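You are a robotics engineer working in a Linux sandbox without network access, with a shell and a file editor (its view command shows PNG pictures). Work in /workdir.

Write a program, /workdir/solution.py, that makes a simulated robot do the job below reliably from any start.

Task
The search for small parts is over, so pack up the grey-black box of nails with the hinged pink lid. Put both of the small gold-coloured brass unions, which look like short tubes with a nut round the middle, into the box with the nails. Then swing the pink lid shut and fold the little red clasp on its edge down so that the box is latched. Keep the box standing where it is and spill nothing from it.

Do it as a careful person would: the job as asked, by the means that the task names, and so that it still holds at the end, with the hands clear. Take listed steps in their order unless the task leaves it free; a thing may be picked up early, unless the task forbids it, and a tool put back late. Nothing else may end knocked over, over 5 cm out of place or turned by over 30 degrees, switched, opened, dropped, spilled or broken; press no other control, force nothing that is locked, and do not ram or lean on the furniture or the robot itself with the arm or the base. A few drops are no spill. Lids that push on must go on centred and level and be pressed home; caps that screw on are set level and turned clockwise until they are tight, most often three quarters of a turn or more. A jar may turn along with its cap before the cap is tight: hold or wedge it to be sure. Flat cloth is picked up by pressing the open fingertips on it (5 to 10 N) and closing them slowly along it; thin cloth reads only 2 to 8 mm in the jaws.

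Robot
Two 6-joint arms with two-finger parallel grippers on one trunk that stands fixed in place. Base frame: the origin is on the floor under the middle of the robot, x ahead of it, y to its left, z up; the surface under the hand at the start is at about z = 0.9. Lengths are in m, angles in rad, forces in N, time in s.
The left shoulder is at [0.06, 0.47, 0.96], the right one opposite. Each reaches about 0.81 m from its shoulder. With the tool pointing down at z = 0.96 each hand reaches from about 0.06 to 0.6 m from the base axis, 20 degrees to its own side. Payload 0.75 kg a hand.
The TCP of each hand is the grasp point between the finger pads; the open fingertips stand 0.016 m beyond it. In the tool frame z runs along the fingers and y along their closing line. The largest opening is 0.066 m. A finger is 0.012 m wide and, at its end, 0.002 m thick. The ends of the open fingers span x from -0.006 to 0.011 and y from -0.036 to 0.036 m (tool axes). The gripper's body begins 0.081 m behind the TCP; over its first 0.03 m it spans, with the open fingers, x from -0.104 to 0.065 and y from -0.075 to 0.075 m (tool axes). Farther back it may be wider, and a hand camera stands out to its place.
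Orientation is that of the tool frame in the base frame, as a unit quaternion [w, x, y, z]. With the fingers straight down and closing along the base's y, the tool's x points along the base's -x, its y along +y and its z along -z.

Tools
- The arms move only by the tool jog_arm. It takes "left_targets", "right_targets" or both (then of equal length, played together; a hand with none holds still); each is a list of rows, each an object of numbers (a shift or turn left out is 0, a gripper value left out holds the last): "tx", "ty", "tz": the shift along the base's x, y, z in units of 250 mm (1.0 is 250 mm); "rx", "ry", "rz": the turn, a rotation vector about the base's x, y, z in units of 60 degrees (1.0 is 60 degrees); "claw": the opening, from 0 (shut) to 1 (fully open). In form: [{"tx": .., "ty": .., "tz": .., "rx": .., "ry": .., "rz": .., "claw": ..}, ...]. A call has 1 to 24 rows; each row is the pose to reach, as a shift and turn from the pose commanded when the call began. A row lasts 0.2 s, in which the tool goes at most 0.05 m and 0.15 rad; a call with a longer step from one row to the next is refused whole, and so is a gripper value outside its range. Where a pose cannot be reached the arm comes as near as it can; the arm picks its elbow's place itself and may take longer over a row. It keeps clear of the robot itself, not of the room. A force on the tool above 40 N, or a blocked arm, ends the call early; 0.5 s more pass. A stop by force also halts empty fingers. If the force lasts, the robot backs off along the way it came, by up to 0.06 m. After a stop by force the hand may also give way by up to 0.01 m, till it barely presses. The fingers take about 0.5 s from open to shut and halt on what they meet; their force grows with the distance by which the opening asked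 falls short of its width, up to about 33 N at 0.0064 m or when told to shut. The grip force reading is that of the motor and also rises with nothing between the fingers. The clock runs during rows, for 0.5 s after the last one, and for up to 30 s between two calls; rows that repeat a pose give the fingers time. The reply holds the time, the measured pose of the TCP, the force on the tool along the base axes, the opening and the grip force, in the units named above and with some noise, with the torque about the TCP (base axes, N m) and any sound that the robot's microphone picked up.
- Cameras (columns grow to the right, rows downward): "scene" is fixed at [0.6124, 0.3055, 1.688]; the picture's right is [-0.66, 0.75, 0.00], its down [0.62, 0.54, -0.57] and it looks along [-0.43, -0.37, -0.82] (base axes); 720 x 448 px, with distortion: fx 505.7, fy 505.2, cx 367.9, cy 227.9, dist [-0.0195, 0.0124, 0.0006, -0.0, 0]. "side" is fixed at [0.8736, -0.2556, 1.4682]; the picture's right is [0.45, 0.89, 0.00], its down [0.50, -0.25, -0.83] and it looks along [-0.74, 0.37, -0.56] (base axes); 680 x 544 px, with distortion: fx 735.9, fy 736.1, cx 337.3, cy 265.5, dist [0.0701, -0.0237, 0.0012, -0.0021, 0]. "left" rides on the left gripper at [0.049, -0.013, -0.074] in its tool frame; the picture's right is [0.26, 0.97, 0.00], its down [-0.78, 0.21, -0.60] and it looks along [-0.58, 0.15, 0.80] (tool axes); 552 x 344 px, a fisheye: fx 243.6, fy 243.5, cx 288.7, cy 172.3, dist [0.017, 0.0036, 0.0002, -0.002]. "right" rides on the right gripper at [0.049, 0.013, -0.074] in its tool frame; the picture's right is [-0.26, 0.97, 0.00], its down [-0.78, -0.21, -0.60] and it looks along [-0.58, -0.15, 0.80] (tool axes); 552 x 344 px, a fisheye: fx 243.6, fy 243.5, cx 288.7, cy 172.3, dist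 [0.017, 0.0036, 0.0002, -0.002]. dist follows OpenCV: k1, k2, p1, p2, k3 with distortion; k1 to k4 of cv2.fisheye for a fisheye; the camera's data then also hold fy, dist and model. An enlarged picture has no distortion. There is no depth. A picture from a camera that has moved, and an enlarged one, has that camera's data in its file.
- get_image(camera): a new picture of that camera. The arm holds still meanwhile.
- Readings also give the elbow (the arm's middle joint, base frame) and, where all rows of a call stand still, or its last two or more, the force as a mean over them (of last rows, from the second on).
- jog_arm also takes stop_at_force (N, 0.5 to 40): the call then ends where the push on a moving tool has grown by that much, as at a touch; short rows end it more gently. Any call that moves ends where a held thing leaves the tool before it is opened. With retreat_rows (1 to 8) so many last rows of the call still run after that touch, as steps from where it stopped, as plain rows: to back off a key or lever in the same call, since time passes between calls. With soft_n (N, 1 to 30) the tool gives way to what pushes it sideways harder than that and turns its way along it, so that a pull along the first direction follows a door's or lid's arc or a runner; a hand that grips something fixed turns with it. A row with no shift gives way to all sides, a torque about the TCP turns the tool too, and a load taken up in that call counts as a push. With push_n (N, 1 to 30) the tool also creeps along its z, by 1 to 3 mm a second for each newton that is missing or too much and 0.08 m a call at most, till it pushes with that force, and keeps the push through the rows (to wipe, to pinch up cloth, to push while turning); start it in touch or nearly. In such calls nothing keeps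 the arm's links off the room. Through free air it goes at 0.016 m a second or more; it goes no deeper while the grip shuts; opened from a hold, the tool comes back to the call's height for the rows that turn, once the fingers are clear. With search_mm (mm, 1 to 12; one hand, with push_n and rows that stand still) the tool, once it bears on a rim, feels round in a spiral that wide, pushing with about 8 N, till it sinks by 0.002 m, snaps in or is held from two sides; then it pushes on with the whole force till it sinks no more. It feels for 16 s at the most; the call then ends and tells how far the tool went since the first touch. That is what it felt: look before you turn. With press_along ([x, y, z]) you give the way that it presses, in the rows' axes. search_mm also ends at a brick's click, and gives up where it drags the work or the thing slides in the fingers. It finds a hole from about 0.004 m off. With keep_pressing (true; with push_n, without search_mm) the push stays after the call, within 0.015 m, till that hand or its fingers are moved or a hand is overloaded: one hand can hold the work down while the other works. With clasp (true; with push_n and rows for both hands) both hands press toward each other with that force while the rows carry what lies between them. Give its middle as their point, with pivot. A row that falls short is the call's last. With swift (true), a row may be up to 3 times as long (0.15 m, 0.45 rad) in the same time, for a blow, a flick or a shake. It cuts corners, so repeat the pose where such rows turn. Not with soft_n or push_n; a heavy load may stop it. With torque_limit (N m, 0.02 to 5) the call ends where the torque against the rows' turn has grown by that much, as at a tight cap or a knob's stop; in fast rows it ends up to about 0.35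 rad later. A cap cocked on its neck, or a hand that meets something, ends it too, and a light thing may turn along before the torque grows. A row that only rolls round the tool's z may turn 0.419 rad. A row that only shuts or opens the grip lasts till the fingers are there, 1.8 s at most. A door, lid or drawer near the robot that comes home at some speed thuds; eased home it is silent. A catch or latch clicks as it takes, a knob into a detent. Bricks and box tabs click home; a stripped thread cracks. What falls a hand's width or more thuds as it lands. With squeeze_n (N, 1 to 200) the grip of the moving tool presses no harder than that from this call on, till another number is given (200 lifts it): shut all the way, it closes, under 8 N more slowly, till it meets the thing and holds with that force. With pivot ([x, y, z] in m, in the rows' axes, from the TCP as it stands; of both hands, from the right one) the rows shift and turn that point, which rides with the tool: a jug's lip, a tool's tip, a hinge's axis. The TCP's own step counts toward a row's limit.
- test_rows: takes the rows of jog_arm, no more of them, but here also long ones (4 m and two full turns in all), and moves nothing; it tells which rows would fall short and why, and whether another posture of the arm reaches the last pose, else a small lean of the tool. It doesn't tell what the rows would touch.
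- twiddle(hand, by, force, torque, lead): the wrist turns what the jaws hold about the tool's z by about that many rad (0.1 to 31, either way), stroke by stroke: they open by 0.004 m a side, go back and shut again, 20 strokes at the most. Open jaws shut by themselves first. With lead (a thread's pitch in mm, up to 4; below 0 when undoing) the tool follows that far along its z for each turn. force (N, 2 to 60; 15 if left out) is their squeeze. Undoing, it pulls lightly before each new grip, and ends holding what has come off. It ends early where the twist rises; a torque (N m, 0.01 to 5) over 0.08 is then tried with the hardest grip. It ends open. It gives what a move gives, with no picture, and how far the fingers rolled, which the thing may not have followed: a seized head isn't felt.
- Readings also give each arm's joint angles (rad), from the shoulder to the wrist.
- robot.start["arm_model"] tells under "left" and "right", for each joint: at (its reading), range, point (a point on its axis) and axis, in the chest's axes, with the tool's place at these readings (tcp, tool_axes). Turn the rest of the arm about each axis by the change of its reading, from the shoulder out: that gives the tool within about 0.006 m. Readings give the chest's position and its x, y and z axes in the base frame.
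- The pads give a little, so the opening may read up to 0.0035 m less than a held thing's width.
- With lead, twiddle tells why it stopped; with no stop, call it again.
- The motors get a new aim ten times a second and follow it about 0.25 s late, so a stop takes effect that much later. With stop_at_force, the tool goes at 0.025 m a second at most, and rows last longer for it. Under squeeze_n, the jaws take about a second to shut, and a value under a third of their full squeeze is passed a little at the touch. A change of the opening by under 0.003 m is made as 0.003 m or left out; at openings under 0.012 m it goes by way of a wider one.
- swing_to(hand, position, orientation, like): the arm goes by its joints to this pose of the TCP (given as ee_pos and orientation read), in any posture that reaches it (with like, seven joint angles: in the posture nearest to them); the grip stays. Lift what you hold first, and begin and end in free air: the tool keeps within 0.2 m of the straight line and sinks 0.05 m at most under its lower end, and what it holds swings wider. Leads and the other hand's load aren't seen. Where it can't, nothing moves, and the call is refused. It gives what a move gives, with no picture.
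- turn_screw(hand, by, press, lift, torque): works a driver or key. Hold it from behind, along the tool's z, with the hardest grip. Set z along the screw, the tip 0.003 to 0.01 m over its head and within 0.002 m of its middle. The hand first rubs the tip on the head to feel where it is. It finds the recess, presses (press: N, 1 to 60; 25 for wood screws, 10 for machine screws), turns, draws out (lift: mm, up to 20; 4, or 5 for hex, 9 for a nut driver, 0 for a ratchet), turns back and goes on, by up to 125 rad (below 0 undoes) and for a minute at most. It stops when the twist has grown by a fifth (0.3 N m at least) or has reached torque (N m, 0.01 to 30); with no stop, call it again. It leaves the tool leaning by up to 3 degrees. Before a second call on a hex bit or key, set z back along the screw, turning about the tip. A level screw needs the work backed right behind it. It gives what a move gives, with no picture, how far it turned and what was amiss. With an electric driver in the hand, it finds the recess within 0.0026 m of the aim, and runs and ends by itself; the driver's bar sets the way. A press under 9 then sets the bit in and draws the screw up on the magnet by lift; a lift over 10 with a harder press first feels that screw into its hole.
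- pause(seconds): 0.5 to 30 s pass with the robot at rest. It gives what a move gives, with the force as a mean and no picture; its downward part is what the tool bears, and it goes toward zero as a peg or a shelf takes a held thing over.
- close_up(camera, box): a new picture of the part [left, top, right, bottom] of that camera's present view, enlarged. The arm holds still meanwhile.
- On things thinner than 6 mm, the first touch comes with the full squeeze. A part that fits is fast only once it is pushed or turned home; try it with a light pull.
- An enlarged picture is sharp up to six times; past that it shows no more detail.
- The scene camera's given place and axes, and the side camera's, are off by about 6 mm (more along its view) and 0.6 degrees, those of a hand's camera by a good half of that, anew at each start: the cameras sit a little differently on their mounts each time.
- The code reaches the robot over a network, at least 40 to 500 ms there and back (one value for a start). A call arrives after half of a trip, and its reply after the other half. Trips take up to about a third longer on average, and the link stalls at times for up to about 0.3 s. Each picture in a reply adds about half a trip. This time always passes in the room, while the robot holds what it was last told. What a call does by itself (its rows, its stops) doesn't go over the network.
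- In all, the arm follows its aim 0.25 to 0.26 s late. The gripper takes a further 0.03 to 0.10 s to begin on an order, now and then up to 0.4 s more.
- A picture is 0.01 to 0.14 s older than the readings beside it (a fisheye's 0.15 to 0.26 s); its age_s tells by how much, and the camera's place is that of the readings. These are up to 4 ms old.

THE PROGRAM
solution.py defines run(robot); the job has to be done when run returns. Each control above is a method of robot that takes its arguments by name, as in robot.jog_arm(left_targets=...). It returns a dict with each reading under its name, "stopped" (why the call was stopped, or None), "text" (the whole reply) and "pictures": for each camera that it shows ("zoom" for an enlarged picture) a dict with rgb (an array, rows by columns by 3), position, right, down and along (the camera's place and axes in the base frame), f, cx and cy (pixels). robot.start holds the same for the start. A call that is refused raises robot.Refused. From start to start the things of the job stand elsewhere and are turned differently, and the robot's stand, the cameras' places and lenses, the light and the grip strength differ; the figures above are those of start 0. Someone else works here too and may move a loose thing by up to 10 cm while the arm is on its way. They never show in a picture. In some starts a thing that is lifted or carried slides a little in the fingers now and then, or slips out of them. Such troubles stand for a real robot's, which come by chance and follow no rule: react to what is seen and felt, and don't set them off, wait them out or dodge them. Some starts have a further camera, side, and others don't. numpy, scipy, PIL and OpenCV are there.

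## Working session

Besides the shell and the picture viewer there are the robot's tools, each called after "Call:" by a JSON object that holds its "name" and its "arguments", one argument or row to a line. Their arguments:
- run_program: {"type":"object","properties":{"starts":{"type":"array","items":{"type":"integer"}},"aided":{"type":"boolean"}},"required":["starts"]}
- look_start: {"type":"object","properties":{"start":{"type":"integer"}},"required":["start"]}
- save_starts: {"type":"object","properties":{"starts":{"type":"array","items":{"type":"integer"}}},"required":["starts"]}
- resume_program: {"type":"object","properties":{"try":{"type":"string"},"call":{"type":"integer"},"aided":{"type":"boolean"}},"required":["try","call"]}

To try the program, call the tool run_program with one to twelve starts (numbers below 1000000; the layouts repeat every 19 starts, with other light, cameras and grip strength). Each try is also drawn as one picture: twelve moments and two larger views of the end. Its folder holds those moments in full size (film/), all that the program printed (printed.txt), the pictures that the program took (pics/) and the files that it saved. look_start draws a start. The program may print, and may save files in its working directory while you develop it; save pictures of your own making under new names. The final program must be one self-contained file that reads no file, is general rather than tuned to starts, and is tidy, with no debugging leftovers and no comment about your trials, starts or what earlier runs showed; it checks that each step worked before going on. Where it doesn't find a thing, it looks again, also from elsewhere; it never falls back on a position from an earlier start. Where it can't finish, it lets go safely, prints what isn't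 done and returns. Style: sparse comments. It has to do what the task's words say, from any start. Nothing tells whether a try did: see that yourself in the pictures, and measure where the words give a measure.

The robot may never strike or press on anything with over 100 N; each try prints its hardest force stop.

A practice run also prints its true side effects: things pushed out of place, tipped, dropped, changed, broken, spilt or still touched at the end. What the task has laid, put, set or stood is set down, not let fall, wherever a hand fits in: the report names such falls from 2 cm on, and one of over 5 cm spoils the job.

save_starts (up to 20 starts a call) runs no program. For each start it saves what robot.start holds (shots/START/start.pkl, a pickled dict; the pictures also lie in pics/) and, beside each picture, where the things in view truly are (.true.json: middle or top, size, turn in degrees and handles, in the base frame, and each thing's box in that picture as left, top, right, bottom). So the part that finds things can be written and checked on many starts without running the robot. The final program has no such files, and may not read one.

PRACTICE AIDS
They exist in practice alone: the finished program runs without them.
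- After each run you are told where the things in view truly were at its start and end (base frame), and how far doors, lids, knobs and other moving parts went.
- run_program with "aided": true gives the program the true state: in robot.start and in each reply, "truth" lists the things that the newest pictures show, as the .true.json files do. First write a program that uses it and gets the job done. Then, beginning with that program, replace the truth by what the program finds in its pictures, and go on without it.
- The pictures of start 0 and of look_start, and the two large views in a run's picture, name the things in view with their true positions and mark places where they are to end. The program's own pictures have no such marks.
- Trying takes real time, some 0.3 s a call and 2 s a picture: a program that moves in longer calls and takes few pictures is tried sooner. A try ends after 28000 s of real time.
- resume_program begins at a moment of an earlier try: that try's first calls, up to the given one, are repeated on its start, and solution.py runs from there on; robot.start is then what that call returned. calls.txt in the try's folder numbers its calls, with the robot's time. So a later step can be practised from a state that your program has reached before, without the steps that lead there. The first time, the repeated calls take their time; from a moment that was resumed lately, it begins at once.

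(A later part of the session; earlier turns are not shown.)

```bash
cd /workdir && cat src/a_core.py
```

```text
"""Packs the two brass unions into the nail box, shuts its lid and latches the clasp."""
import itertools
from collections import namedtuple

import cv2
import numpy as np
from scipy.ndimage import map_coordinates
from scipy.spatial.transform import Rotation

X, Y, UP = np.eye(3)
BENCH = 0.9

# Box frame: origin on the bench under the middle of the box, x toward the hinge.
BODY = np.array([0.0446, 0.1025, 0.034])
HINGE = np.array([0.046, 0.0, 0.035])
CLASP = np.array([-0.0445, 0.0, 0.044])
LID_TOP, LID_OPEN = 0.048, np.radians(166)
UNION_LENGTH, UNION_WIDTH = 0.024, 0.013
CARRY_HEIGHT = 0.048

# Hand poses are those of the point between the fingertips, TIP in the tool frame.
TIP = np.array([0.004, 0.0, 0.016])
MAX_OPENING = 0.066
FRICTION_LAG = np.array([0.0025, 0.0185, 0.006, 0.003, 0.0035, 0.002])

Spot = namedtuple("Spot", "middle axis doubt")
Fit = namedtuple("Fit", "score good visible shift spread")


class Trouble(Exception):
    pass


def unit(v):
    v = np.asarray(v, float)
    return v / np.linalg.norm(v, axis=-1, keepdims=True)


def rot(v):
    return cv2.Rodrigues(np.asarray(v, float))[0]


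def rotvec(R):
    return Rotation.from_matrix(R).as_rotvec()


def frame(z, y):
    z = unit(z)
    y = unit(y - z * np.dot(y, z))
    return np.column_stack([np.cross(y, z), y, z])


def between(a, b, step, turn=0.1):
    """Poses from a (left out) to b."""
    shift, spin = b[0] - a[0], rotvec(b[1] @ a[1].T)
    n = int(max(np.linalg.norm(shift) / step, np.linalg.norm(spin) / turn)) + 1
    return [(a[0] + shift * i / n, rot(spin * i / n) @ a[1]) for i in range(1, n + 1)]


# ---------------------------------------------------------------- shapes

def rounded(half_x, half_y, radius, z, shift=0.0):
    angle = (np.arange(4)[:, None] + np.linspace(0, 1, 6)) * np.pi / 2
    x = np.array([[1], [-1], [-1], [1]]) * (half_x - radius) + radius * np.cos(angle)
    y = np.array([[1], [1], [-1], [-1]]) * (half_y - radius) + radius * np.sin(angle)
    return np.column_stack([x.ravel() + shift, y.ravel(), np.full(x.size, z)])


def swung(points, angle):
    return (points - HINGE) @ rot(Y * angle).T + HINGE


def outline(points, eye):
    """Samples of a convex body's silhouette, with their tangents and outward directions."""
    middle = points.mean(0)
    local = (points - eye) @ frame(middle - eye, unit([0.1, 1, 0.2]))
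    hull = points[cv2.convexHull((1000 * local[:, :2] / local[:, 2:]).astype(np.float32), returnPoints=False).ravel()]
    sides = np.roll(hull, -1, 0) - hull
    ends = np.r_[0, np.cumsum(np.linalg.norm(sides, axis=1))]
    along = np.arange(0.002, ends[-1], 0.004)
    k = np.searchsorted(ends, along) - 1
    samples = hull[k] + unit(sides[k]) * (along - ends[k])[:, None]
    return np.stack([samples, unit(sides[k]), unit(samples - middle)])


def box_edges(eye, lid_angle):
    lid = np.vstack([rounded(0.044, 0.103, 0.0123, 0.0368, 0.0012), rounded(0.044, 0.103, 0.0123, 0.0468, 0.0012),
                     rounded(0.0428, 0.1018, 0.0111, 0.048, 0.0012)])
    lid = outline(swung(lid, lid_angle), eye)
    if lid_angle == 0:
        return lid
    rim = outline(rounded(BODY[0], BODY[1], 0.0125, BODY[2]), eye)
    return np.concatenate([lid[:, lid[0, :, 0] > HINGE[0] + 0.01], rim[:, rim[0, :, 0] < HINGE[0] - 0.01]], 1)


def finger_edges(opening):
    """The edges of both fingertips as the hand camera sees them, measured from TIP."""
    back, across = np.linspace(0.002, 0.03, 14), np.linspace(0.0015, 0.0085, 6)
    lines = [([0.0049, 0.0016, 0], [0.204, 0.425, -1], [1, 1, 0.6], back),
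             ([-0.0051, 0, 0], [-0.357, 0.099, -1], [-1, -1, 0], back),
             ([-0.0051, 0, 0], X, [0, -1, 1], across)]
    rows = [(start + Y * opening / 2 + t * np.array(way), unit(way), unit(out))
            for start, way, out, steps in lines for t in steps]
    one = np.array(rows).transpose(1, 0, 2)
    return np.concatenate([one, one * [1, -1, 1]], 1)


def finger_points(opening, grow=0.0):
    """Points on the outside of each finger, measured from TIP."""
    back = np.array([0, 0.004, 0.009, 0.015, 0.022, 0.03, 0.04, 0.05, 0.062, 0.074])
    knots = [0, 0.035, 0.05, 0.074]
    low = np.interp(back, knots, [-0.005, -0.018, -0.024, -0.028]) - grow
    high = np.interp(back, knots, [0.005, 0.012, 0.022, 0.032]) + grow
    outer = np.interp(back, knots, [0.0016, 0.017, 0.022, 0.023]) + grow
    one = np.vstack([np.column_stack([x, opening / 2 + y, grow - back])
                     for x in (low, high) for y in (0 * back - grow, outer)])
    return one, one * [1, -1, 1]


PALM = np.array([[x, side * y, z] for side in (1, -1) for z in (-0.092, -0.127)
                 for x, y in ((-0.108, 0.03), (-0.07, 0.03), (-0.03, 0.04), (-0.024, 0.075), (0.028, 0.075), (0.035, 0.04))]
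                + [[x, side * 0.025, z] for side in (1, 0, -1) for x, z in ((0.045, -0.08), (0.066, -0.092), (0.06, -0.115))])


def gap_to(points, low, high):
    outside = np.maximum(low - points, points - high)
    return (np.linalg.norm(np.maximum(outside, 0), axis=1) + np.minimum(outside.max(1), 0)).min()


def gap_to_lid(points, lid_angle):
    shut = swung(points, -lid_angle)
    return min(gap_to(shut, [-0.044, -0.103, 0.036], [0.046, 0.103, 0.048]),
               gap_to(shut, [-0.067, -0.013, 0.03], [-0.044, 0.013, 0.046]))


def gap_to_box(points, lid_angle):
    return min(gap_to(points, BODY * [-1, -1, 0], BODY), gap_to_lid(points, lid_angle))


def gap_to_walls(points, lid_angle):
    quarter = np.column_stack([np.abs(points[:, :2]), points[:, 2]])
    return min(gap_to(quarter, [BODY[0] - 0.004, 0, 0], BODY), gap_to(quarter, [0, BODY[1] - 0.005, 0], BODY),
               gap_to_lid(points, lid_angle))


# ---------------------------------------------------------------- seeing

class View:
    def __init__(self, picture):
        self.rgb = picture["rgb"].astype(np.float32)
        self.p = np.array(picture["position"], float)
        axes = np.column_stack([picture["right"], picture["down"], picture["along"]])
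        self.R = Rotation.from_matrix(axes).as_matrix()
        self.f = np.array([picture["f"], picture.get("fy", picture["f"])], float)
        self.c = np.array([picture["cx"], picture["cy"]], float)
        self.fisheye = picture.get("model") == "fisheye"
        self.dist = np.array(picture.get("dist", np.zeros(5)), float)
        rows, columns = np.indices(self.rgb.shape[:2])
        black_rim = (np.hypot(columns - self.c[0], rows - self.c[1]) > self.f[0]) & (self.rgb.max(2) < 6)
        self.hidden = cv2.dilate((black_rim & self.fisheye).astype(np.uint8), np.ones((11, 11), np.uint8))

    def pixels(self, local):
        x, y, z = np.moveaxis(local, -1, 0)
        d = self.dist
        if self.fisheye:
            r = np.hypot(x, y) + 1e-12
            t = np.arctan2(r, z)
            k = t * np.polyval([d[3], d[2], d[1], d[0], 1], t * t) / r
            return np.stack([x * k, y * k], -1) * self.f + self.c
        x, y = x / np.maximum(z, 1e-3), y / np.maximum(z, 1e-3)
        r2 = np.minimum(x * x + y * y, 1.5)
        k = np.polyval([d[4], d[1], d[0], 1], r2)
        return np.stack([x * k + 2 * d[2] * x * y + d[3] * (r2 + 2 * x * x),
                         y * k + 2 * d[3] * x * y + d[2] * (r2 + 2 * y * y)], -1) * self.f + self.c

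    def project(self, points):
        return self.pixels((points - self.p) @ self.R)

    def rays(self, uv):
        K = np.array([[self.f[0], 0, self.c[0]], [0, self.f[1], self.c[1]], [0, 0, 1]])
        undo = cv2.fisheye.undistortPoints if self.fisheye else cv2.undistortPoints
        xy = undo(np.array(uv, float).reshape(-1, 1, 2), K, self.dist).reshape(-1, 2)
        return unit(np.column_stack([xy, np.ones(len(xy))])) @ self.R.T

    def colours(self, blur):
        return np.moveaxis(cv2.GaussianBlur(self.rgb, (0, 0), blur), -1, 0)

    def pink(self):
        r, g, b = self.colours(1)
        return (r > 150) & ((r - g > 0.07 * r) | (r > 245)) & (r - g < 0.5 * r) & (np.abs(g - b) < 0.12 * r)

    def share(self, mask, points):
        """The part of these points, among those in sight, that falls on the mask."""
        uv = self.project(points)
        in_sight = sample(self.hidden, uv, 0, 1) == 0
        return sample(mask.astype(np.uint8), uv, 0)[in_sight].sum() / (in_sight.sum() + 3)

    def bright_red(self):
        return (3 * self.rgb[..., 0] - self.rgb[..., 1] - self.rgb[..., 2]) / 8

    def dark(self):
        return -self.rgb.mean(2) / 2.5


def sample(image, uv, order=1, outside=0.0):
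    return map_coordinates(image, [uv[..., 1], uv[..., 0]], order=order, cval=outside)


class EdgeFit:
    """Finds the camera's pose from a model's edges, as a shift and turn from a guess."""

    def __init__(self, view, image, edges, p, R, spread):
        self.view, self.edges, self.p, self.R, self.prior = view, edges, p, R, np.linalg.inv(spread)
        self.image = cv2.GaussianBlur(image, (0, 0), 0.7)

    def pixels(self, points, d):
        return self.view.pixels((points - self.p - d[:3]) @ (rot(d[3:]) @ self.R))

    def lines(self, d):
        points, along, out = self.edges(self.p + d[:3])
        uv = self.pixels(points, d)
        tangent = unit(self.pixels(points + 1e-4 * along, d) - uv)
        normal = tangent[:, ::-1] * [1, -1]
        normal *= np.sign(np.sum((self.pixels(points + 1e-4 * out, d) - uv) * normal, 1))[:, None]
        return points, uv, tangent, normal

    def misses(self, points, uv, normal, d):
        """How far each edge lies from uv, in pixels, and how that changes with the pose."""
        miss = [np.sum((self.pixels(points, d + e) - uv) * normal, 1) for e in 1e-5 * np.eye(7, 6, -1)]
        return miss[0], (np.array(miss[1:]) - miss[0]).T / 1e-5

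    def guesses(self):
        """Random search from coarse to fine, for poses that put the edges on steps in the picture."""
        points, uv, _, normal = (a[::2] for a in self.lines(np.zeros(6)))
        J = self.misses(points, uv, normal, np.zeros(6))[1]
        rng, seeds = np.random.default_rng(0), np.zeros((1, 6))
        for blur, stride, keep in ((5, np.inf, 64), (4, 4, 40), (3, 4, 24), (2.5, 2.5, 12), (2, 2, 8), (1.5, 1, 5)):
            root = np.linalg.cholesky(np.linalg.inv(J.T @ J / len(J) / stride ** 2 + self.prior))
            d = seeds[:, None] + np.linspace(0, 2, 4000 // len(seeds))[:, None] ** 0.4 * (
                rng.standard_normal((len(seeds), 4000 // len(seeds), 6)) @ root.T)
            flat = d.reshape(-1, 6)
            uv = self.view.pixels((points - self.p - flat[:, None, :3]) @ (Rotation.from_rotvec(flat[:, 3:]).as_matrix() @ self.R))
            slopes = np.gradient(blur * cv2.GaussianBlur(self.image, (0, 0), blur))
            gy, gx = (sample(g * (self.view.hidden == 0), uv, 0) for g in slopes)
            score = np.clip(-gx * normal[:, 0] - gy * normal[:, 1], -2, 8).sum(1) - np.sum(flat @ self.prior * flat, 1)
            if len(seeds) > 1:
                winners = score.reshape(d.shape[:2]).argmax(1) + np.arange(len(seeds)) * d.shape[1]
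                flat, score = flat[winners], score[winners]
            seeds = flat[np.argsort(-score)[:keep]]
        return seeds

    def measure(self, d, reach):
        points, uv, tangent, normal = self.lines(d)
        steps = np.arange(-reach - 1, reach + 1.1, 0.5)
        across = uv[:, None] + steps[:, None] * normal[:, None]
        profile = sum(sample(self.image, across + k * tangent[:, None]) for k in (-1.5, 0, 1.5)) / 3
        hidden = sample(self.view.hidden, across, 0, 1) > 0
        drop = -np.gradient(profile, 0.5, axis=1) * ~hidden
        k = 1 + np.argmax((drop * np.exp(-0.5 * (steps / (reach + 1)) ** 2))[:, 1:-1], 1)
        a, b, c = (drop[np.arange(len(k)), k + i] for i in (-1, 0, 1))
        offset = steps[k] + 0.5 * np.clip(0.5 * (a - c) / np.minimum(a - 2 * b + c, -1e-6), -1, 1)
        visible = ~hidden[:, len(steps) // 2]
        ok = visible & (b > 1)
        return points[ok], (uv + offset[:, None] * normal)[ok], normal[ok], b[ok], visible.sum()

    def refine(self, d):
        for reach in (7, 5, 3, 3, 2, 2):
            points, uv, normal, strength, visible = self.measure(d, reach)
            noise = np.hypot(0.5, 0.0004 * self.view.f[0] / np.linalg.norm(points - self.p, axis=1))
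            scale = np.maximum(noise, reach / 3)
            for _ in range(3):
                miss, J = self.misses(points, uv, normal, d)
                weight = 0.25 / (1 + (miss / scale) ** 2) ** 2 / scale ** 2
                H = J.T @ (J * weight[:, None]) + self.prior
                d = d - np.linalg.solve(H, J.T @ (weight * miss) + self.prior @ d)
        miss = np.abs(miss) / (1.6 * noise)
        score = np.sum(np.minimum(strength, 8) / (1 + miss ** 4)) - 2 * d @ self.prior @ d
        return Fit(score, np.sum(miss < 1), visible, d, np.linalg.inv(H))

    def best(self):
        return max((self.refine(d) for d in self.guesses()), key=lambda fit: fit.score)


class Belief:
    """Kalman filter over each arm's joint offsets and camera mount, and the pose of the box."""

    ARM = [0.015, 0.025, 0.03, 0.035, 0.045, 0.045] + [0.004] * 3 + [0.007] * 3

    def __init__(self):
        self.x = np.r_[np.zeros(26), BENCH, 0.0]
        self.P = np.diag(np.square(self.ARM * 2 + [0, 0, 0.004, 0]))

    def box(self, x=None):
        x = self.x if x is None else x
        return x[24:27], rot(UP * x[27])

    def to_base(self, points):
        p, R = self.box()
        return p + np.asarray(points, float) @ R.T

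    def to_box(self, points):
        p, R = self.box()
        return (points - p) @ R

    def loosen(self, where, by):
        self.P[where, where] += np.square(by)

    def box_may_have_moved(self, by):
        self.loosen([24, 25, 27], [by, by, 6 * by])

    def put_box(self, x, y, yaw):
        self.x[[24, 25, 27]] = x, y, yaw
        self.box_may_have_moved(0.01)

    def doubt_arm(self, first):
        self.loosen(first + np.arange(6), 0.5 * np.array(self.ARM[:6]))

    def slopes(self, function):
        here = function(self.x)
        return np.array([(function(self.x + e) - here) / 1e-5 for e in 1e-5 * np.eye(len(self.x))]).T

    def learn(self, miss, noise):
        """Takes in that the number miss(x) is zero, within this noise."""
        a = self.slopes(miss)
        gain = self.P @ a / (a @ self.P @ a + noise ** 2)
        self.x, self.P = self.x - gain * miss(self.x), self.P - np.outer(gain, a @ self.P)

    def fit(self, view, image, edges, camera, slack, least):
        """Fits the edges from camera(x), the camera's pose in their frame, and learns from a good fit."""
        p, R = camera(self.x)

        def shift(x):
            p2, R2 = camera(x)
            return np.r_[p2 - p, rotvec(R2 @ R.T)]

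        A = self.slopes(shift)
        known = A @ self.P @ A.T
        spread = known + np.diag(np.square(np.repeat(slack, 3)))
        _, good, visible, d, after = EdgeFit(view, image, edges, p, R, spread).best()
        if good < max(least, 0.78 * visible) or d @ np.linalg.solve(spread, d) > 40:
            return False
        wanted = known @ np.linalg.solve(spread, d)
        for _ in range(2):
            self.x = self.x + self.P @ A.T @ np.linalg.solve(known, wanted - shift(self.x))
        gain = self.P @ A.T @ np.linalg.inv(spread)
        self.P = self.P - gain @ (spread - after) @ gain.T
        return True


def locate_box(views, bench, lid_angle):
    """Rough x, y and yaw of the box, from the pink of its lid and the rust of its nails."""
    cell, half = 0.004, 42
    grid = np.stack(np.meshgrid(np.arange(0, 0.85, cell), np.arange(-0.7, 0.7, cell), indexing="ij"), -1)
    pink, rust = np.zeros((2,) + grid.shape[:2], np.float32)
    for view in views:
        (r, g, b), is_pink = view.colours(1), view.pink()
        is_rust = (r > b + 2) & (r > g) & (r > 70) & ~is_pink
        for layer, mask, z in ((pink, is_pink, 0.045), (rust, is_rust, 0.018)):
            uv = view.project(np.dstack([grid, np.full(grid.shape[:2], bench + z)]))
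            layer += sample(mask.astype(np.float32), uv)
    patch = np.stack(np.mgrid[-half:half + 1, -half:half + 1], -1) * cell
    lid_x = swung(UP * 0.042, lid_angle)[0]
    best = (0, None)
    for yaw in np.radians(np.arange(-180, 180, 3)):
        u, v = np.moveaxis(patch @ rot(UP * yaw)[:2, :2], -1, 0)
        off_lid = np.maximum(np.abs(u - lid_x) - 0.044, np.abs(v) - 0.103)
        lid, body = off_lid < 0, (np.abs(u) < 0.04) & (np.abs(v) < 0.1)
        shape = lid - 0.5 * (~lid & (off_lid < 0.02))
        score = (cv2.matchTemplate(np.minimum(pink, 1.2), shape.astype(np.float32), cv2.TM_CCORR) / lid.sum()
                 + 0.2 * cv2.matchTemplate(np.minimum(rust, 1), body.astype(np.float32), cv2.TM_CCORR) / body.sum())
        i, j = np.unravel_index(score.argmax(), score.shape)
        if score[i, j] > max(best[0], 0.4):
            best = (score[i, j], (*grid[i + half, j + half], yaw))
    return best[1]


def gold_spots(view, height):
    """Union-sized patches of brass, taken to lie at this height."""
    r, g, b = view.colours(0.7)
    warm = (r + g) / 2
    gold = (warm - b > 0.26 * warm + 6) & (g > 0.65 * r) & (g < 1.1 * r)
    joined = cv2.morphologyEx(gold.astype(np.uint8), cv2.MORPH_CLOSE, np.ones((5, 5), np.uint8))
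    count, labels, stats, centres = cv2.connectedComponentsWithStats(joined)
    spots = []
    for k in range(1, count):
        ray = view.rays(centres[k])[0]
        if ray[2] > -0.35 or stats[k, 4] < 10:
            continue
        depth = (height - view.p[2]) / ray[2]
        area = stats[k, 4] * (depth / view.f[0]) ** 2
        if not 6e-5 < area < 5e-4:
            continue
        patch = labels == k
        richness = np.percentile(1 - b[patch] / warm[patch], 80)
        rays = view.rays(np.argwhere(patch)[:, ::-1])
        flat = rays * (depth / (rays @ ray))[:, None] - ray * depth
        _, sizes, axes = np.linalg.svd(flat - flat.mean(0), full_matrices=False)
        length, width = sizes[:2] * np.sqrt(12 / len(flat))
        if richness > 0.4 and 0.01 < length < 0.034 and 0.005 < width < 0.02:
            size = 2 * int(0.012 * view.f[0] / depth) + 3
            around = (cv2.dilate(patch.astype(np.uint8), np.ones((size, size), np.uint8)) > 0) & ~patch
            doubt = 10 * max(0, 0.55 - richness) + 3 * np.mean(g[around] > 130) + abs(np.log(area / 2.5e-4))
            spots.append(Spot(view.p + ray * depth, unit(np.cross(np.cross(ray, axes[0]), UP)), doubt))
    return spots
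```

```bash
cd /workdir && cat src/b_arm.py
```

```text
# ---------------------------------------------------------------- moving

class Arm:
    """One arm's kinematics and readings, and the pose that it was last told."""

    def __init__(self, start, side, belief):
        self.side, self.belief = side, belief
        self.first = 0 if side == "left" else 12
        model = start["arm_model"][side]
        chest, origin = np.array(start["chest axes"], float).T, np.array(start["chest position"], float)
        self.joints = [i for i, axis in enumerate(model["axis"]) if np.linalg.norm(axis) > 0.5]
        self.zero, self.limits, points, axes = (
            np.array(model[key], float)[self.joints] for key in ("at", "range", "point", "axis"))
        self.points, self.axes = points @ chest.T + origin, unit(axes @ chest.T)
        self.tool = Rotation.from_matrix(chest @ np.array(model["tool_axes"], float).T).as_matrix()
        self.tip = chest @ model["tcp"] + origin + self.tool @ TIP
        self.base, self.shoulder = self.points[0], self.points[1]
        self.read(start)
        self.aim, self.told, self.claw = self.q, self.chain(self.q)[:2], 1.0
        self.lens = View(start["pictures"][side])
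        self.lens.hidden[:15] = 1
        self.mount = (self.lens.p - self.told[0]) @ self.told[1], self.told[1].T @ self.lens.R
        self.hide_fingers(self.lens, MAX_OPENING, 0.004)

    def read(self, reply):
        self.q = np.array(reply[self.side + "_joint angles"], float)[self.joints]
        self.opening = reply[self.side + "_grip_width"]
        self.force = np.array(reply[self.side + "_force"], float)

    def chain(self, q):
        R, t, points, axes = np.eye(3), np.zeros(3), [], []
        for point, axis, angle in zip(self.points, self.axes, q - self.zero):
            points.append(R @ point + t)
            axes.append(R @ axis)
            R = R @ rot(axis * angle)
            t = points[-1] - R @ point
        return R @ self.tip + t, R @ self.tool, np.array(points), np.array(axes)

    def pose(self, q=None, x=None):
        x = self.belief.x if x is None else x
        return self.chain((self.q if q is None else q) + x[self.first:self.first + 6])[:2]

    def camera_on_hand(self, x):
        error = x[self.first + 6:self.first + 12]
        return self.mount[0] + error[:3], rot(error[3:]) @ self.mount[1]

    def camera(self, x):
        (p, R), (cp, cR) = self.pose(x=x), self.camera_on_hand(x)
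        return p + R @ cp, R @ cR

    def hide_fingers(self, view, opening, margin):
        view.p, view.R = self.camera_on_hand(self.belief.x)
        for points in finger_points(opening, margin):
            cv2.fillConvexPoly(view.hidden, cv2.convexHull(view.project(points).astype(np.int32)), 1)

    def unseen(self, points, p, R):
        """The part of these points that the camera would miss from this pose of the open hand."""
        return sample(self.lens.hidden, self.lens.project((points - p) @ R), 0, 1).mean()

    def solve(self, p, R, q=None):
        """Joint readings that put the fingertips at this pose, or None if that is out of easy reach."""
        offsets, fresh = self.belief.x[self.first:self.first + 6], q is None
        if fresh:
            q = self.zero.copy()
            old, new = self.points[4] - self.base, p - 0.216 * R[:, 2] - self.base
            q[0] += np.arctan2(np.cross(old, new)[2], old[:2] @ new[:2]) * self.axes[0, 2]
            q[1:] = 0.1, 1.3, 0, 1.4, 0
            _, R0, _, axes = self.chain(q)
            q[5] = np.arctan2(np.cross(R0[:, 0], R[:, 0]) @ axes[5], R0[:, 0] @ R[:, 0])
        q = q + offsets
        for _ in range(25):
            p0, R0, points, axes = self.chain(q)
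            miss = np.r_[p - p0, cv2.Rodrigues(R @ R0.T)[0].ravel()]
            if np.abs(miss).max() < 1e-4:
                q = q - offsets
                if fresh:
                    q[5] = (q[5] + np.pi) % (2 * np.pi) - np.pi
                inside = np.all((q > self.limits[:, 0] + 0.07) & (q < self.limits[:, 1] - 0.07))
                return q if inside and q[2] > 0.6 and q[4] > 0.2 else None
            J = np.vstack([np.cross(axes, p0 - points).T, axes.T])
            step = J.T @ np.linalg.solve(J @ J.T + 1e-5 * np.eye(6), miss)
            q = q + step * min(1, 0.5 / np.abs(step).max())
        return None

    def strain(self, poses):
        """How awkward the worst of these poses is; infinite if the arm cannot pass through them."""
        q, worst = None, 0.0
        for p, R in poses:
            q = self.solve(p, R, q)
            if q is None or q[2] < 0.7 or q[4] < 0.3 or abs(q[5]) > 2.85:
                return np.inf
            worst = max(worst, 4 * max(0, 1.05 - q[2]) + 2 * max(0, 0.6 - q[4]) + 0.1 * abs(q[5]))
        return worst

    def path(self, poses, step, turn=0.1):
        """Joint readings along straight lines through these poses."""
        path, last = [self.q], self.pose()
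        for pose in poses:
            for p, R in between(last, pose, step, turn):
                q = self.solve(p, R, path[-1])
                if q is not None:
                    path.append(q)
            last = pose
        if np.linalg.norm(self.pose(path[-1])[0] - last[0]) > 0.002:
            raise Trouble(f"the {self.side} arm cannot reach a pose that it needs")
        return path[1:] or path

    def aims(self, path):
        """Leads each joint by the lag that its friction causes."""
        aims, last, way = [], self.q, np.zeros(6)
        for q in path:
            moves = np.abs(q - last) > 0.002
            way, last = np.where(moves, np.sign(q - last), way), np.where(moves, q, last)
            aims.append(q + way * FRICTION_LAG)
        return aims

    def assume(self, aim):
        self.aim, self.told = aim, self.chain(aim)[:2]

    def row(self, pose, claw):
        shift = (pose[0] - pose[1] @ TIP - self.told[0] + self.told[1] @ TIP) / 0.25
        spin = rotvec(pose[1] @ self.told[1].T) / (np.pi / 3)
        return dict(zip(("tx", "ty", "tz", "rx", "ry", "rz", "claw"), map(float, (*shift, *spin, claw))))


class Body:
    """The robot: its calls, its pictures and the belief that they build up."""

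    def __init__(self, robot):
        self.robot, self.belief = robot, Belief()
        self.arms = [Arm(robot.start, side, self.belief) for side in ("left", "right")]
        self.fixed = [name for name in ("scene", "side") if name in robot.start["pictures"]]
        self.lid_angle, self.lid_touched, self.heard = LID_OPEN, False, ""

    @property
    def bench(self):
        return self.belief.x[26]

    def take(self, reply):
        for arm in self.arms:
            arm.read(reply)
        self.heard += "".join(line for line in reply["text"].split("\n") if line.startswith("heard"))
        return reply

    def drive(self, aims, hold=1, claws=None):
        """Plays lists of joint aims, one list an arm. Returns False if the robot stopped early."""
        poses = {arm: [arm.told] + [arm.chain(q)[:2] for q in qs] for arm, qs in aims.items()}
        rows = []
        for i in range(max(map(len, aims.values()))):
            parts = {arm: between(ps[min(i, len(ps) - 1)], ps[min(i + 1, len(ps) - 1)], 0.042, 0.13)
                     for arm, ps in poses.items()}
            for k in range(max(map(len, parts.values()))):
                rows.append({arm: (ps[min(k, len(ps) - 1)], claws[i] / MAX_OPENING if claws else arm.claw) for arm, ps in parts.items()})
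        rows += rows[-1:] * hold
        for i in range(0, len(rows), 22):
            part = rows[i:i + 22]
            reply = self.take(self.robot.jog_arm(
                **{arm.side + "_targets": [arm.row(*row[arm]) for row in part] for arm in aims}))
            for arm in aims:
                arm.aim, (arm.told, arm.claw) = aims[arm][-1], part[-1][arm]
                if reply["stopped"]:
                    arm.assume(arm.q)
            if reply["stopped"]:
                return False
        return True

    def follow(self, paths, free=True, **options):
        aims = {arm: arm.aims(path) for arm, path in paths.items()}
        if not self.drive(aims, **options):
            return False
        if free:
            for arm, path in paths.items():
                arm.assume(arm.aim + 0.8 * (arm.q - path[-1]))
        return True

    def move(self, arm, poses, step=0.015, tolerance=None, **options):
        if not self.follow({arm: arm.path(poses, step)}, **options):
            return False
        for _ in range(4 if tolerance else 0):
            if np.linalg.norm(arm.pose()[0] - poses[-1][0]) < tolerance:
                break
            if not self.follow({arm: arm.path(poses[-1:], 0.005)}, **options):
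                return False
        return True

    def overhead(self, arm, p, R):
        """A path to this pose that keeps well over everything on the bench."""
        level = self.bench + 0.11
        p0, R0 = arm.pose()
        path = arm.path([(p0 + UP * (level - p0[2]), R0)], 0.02) if p0[2] < level - 0.02 else [arm.q]
        above = p + UP * max(0, level - p[2])
        q0, q1 = path[-1], arm.solve(above, R)
        if q1 is None:
            raise Trouble(f"the {arm.side} arm cannot reach a pose that it needs")
        p0 = arm.pose(q0)[0]
        n = int(max(np.linalg.norm(above - p0) / 0.025, np.abs(q1 - q0).max() / 0.1)) + 1
        for s in np.arange(1, n + 1) / n:
            q = q0 + s * (q1 - q0)
            straight = arm.solve(p0 + s * (above - p0), arm.pose(q)[1], q)
            path.append(q if straight is None else straight)
        return path

    def travel(self, arm, p, R, opening=None, tolerance=0.004):
        path = self.overhead(arm, p, R)
        if opening is not None:
            arm.claw = opening / MAX_OPENING
        if not (self.follow({arm: path}) and self.move(arm, [(p, R)], tolerance=tolerance)):
            raise Trouble(f"the {arm.side} arm was stopped on its way")

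    def grip(self, arm, opening):
        arm.claw = min(1.0, opening / MAX_OPENING)
        self.take(self.robot.jog_arm(**{arm.side + "_targets": [arm.row(arm.told, arm.claw)] * 3}))

    def press(self, arm, shift, opening, hold=3):
        """Shifts the aim of a hand that already bears on something."""
        p, R = arm.pose(arm.aim)
        aim, arm.claw = arm.solve(p + shift, R, arm.aim), opening / MAX_OPENING
        return self.drive({arm: [arm.aim if aim is None else aim]}, hold)

    def park(self, *arms):
        paths = {}
        for arm in arms:
            p = np.array([arm.base[0] + 0.22, 0.85 * arm.base[1], self.bench + 0.2])
            if np.linalg.norm(arm.pose()[0] - p) > 0.04:
                paths[arm] = self.overhead(arm, p, frame(-UP, Y))
        if paths and not self.follow(paths):
            raise Trouble("an arm was stopped on its way back")

    def picture(self, name):
        return View(self.robot.get_image(camera=name)["pictures"][name])

    def look(self, arm, least=30):
        """A hand camera's picture, which also refines the belief; tells whether the box was found in it."""
        view, belief = self.picture(arm.side), self.belief
        if arm.opening > MAX_OPENING - 0.002:
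            edges = finger_edges(arm.opening)
            belief.fit(view, view.dark(), lambda eye: edges, arm.camera_on_hand, (0.0005, 0.001), 35)
        arm.hide_fingers(view, arm.opening, 0.002)
        view.p, view.R = arm.camera(belief.x)
        top = np.array(list(itertools.product(np.linspace(-0.03, 0.03, 7), np.linspace(-0.08, 0.08, 17), [LID_TOP])))
        if self.lid_touched:
            light = view.colours(2)[0] > 160
            share, angle = max((view.share(light, belief.to_base(swung(top, angle))), angle) for angle in (0, LID_OPEN))
            if share > 0.6:
                self.lid_angle = angle

        def camera(x):
            (p, R), (box_p, box_R) = arm.camera(x), belief.box(x)
            return (p - box_p) @ box_R, box_R.T @ R

        belief.loosen(np.arange(6) + arm.first, 0.0007)
        found = belief.fit(view, view.bright_red(), lambda eye: box_edges(eye, self.lid_angle),
                           camera, (0.0006, 0.002), least)
        view.p, view.R = arm.camera(belief.x)
        return view, found
```

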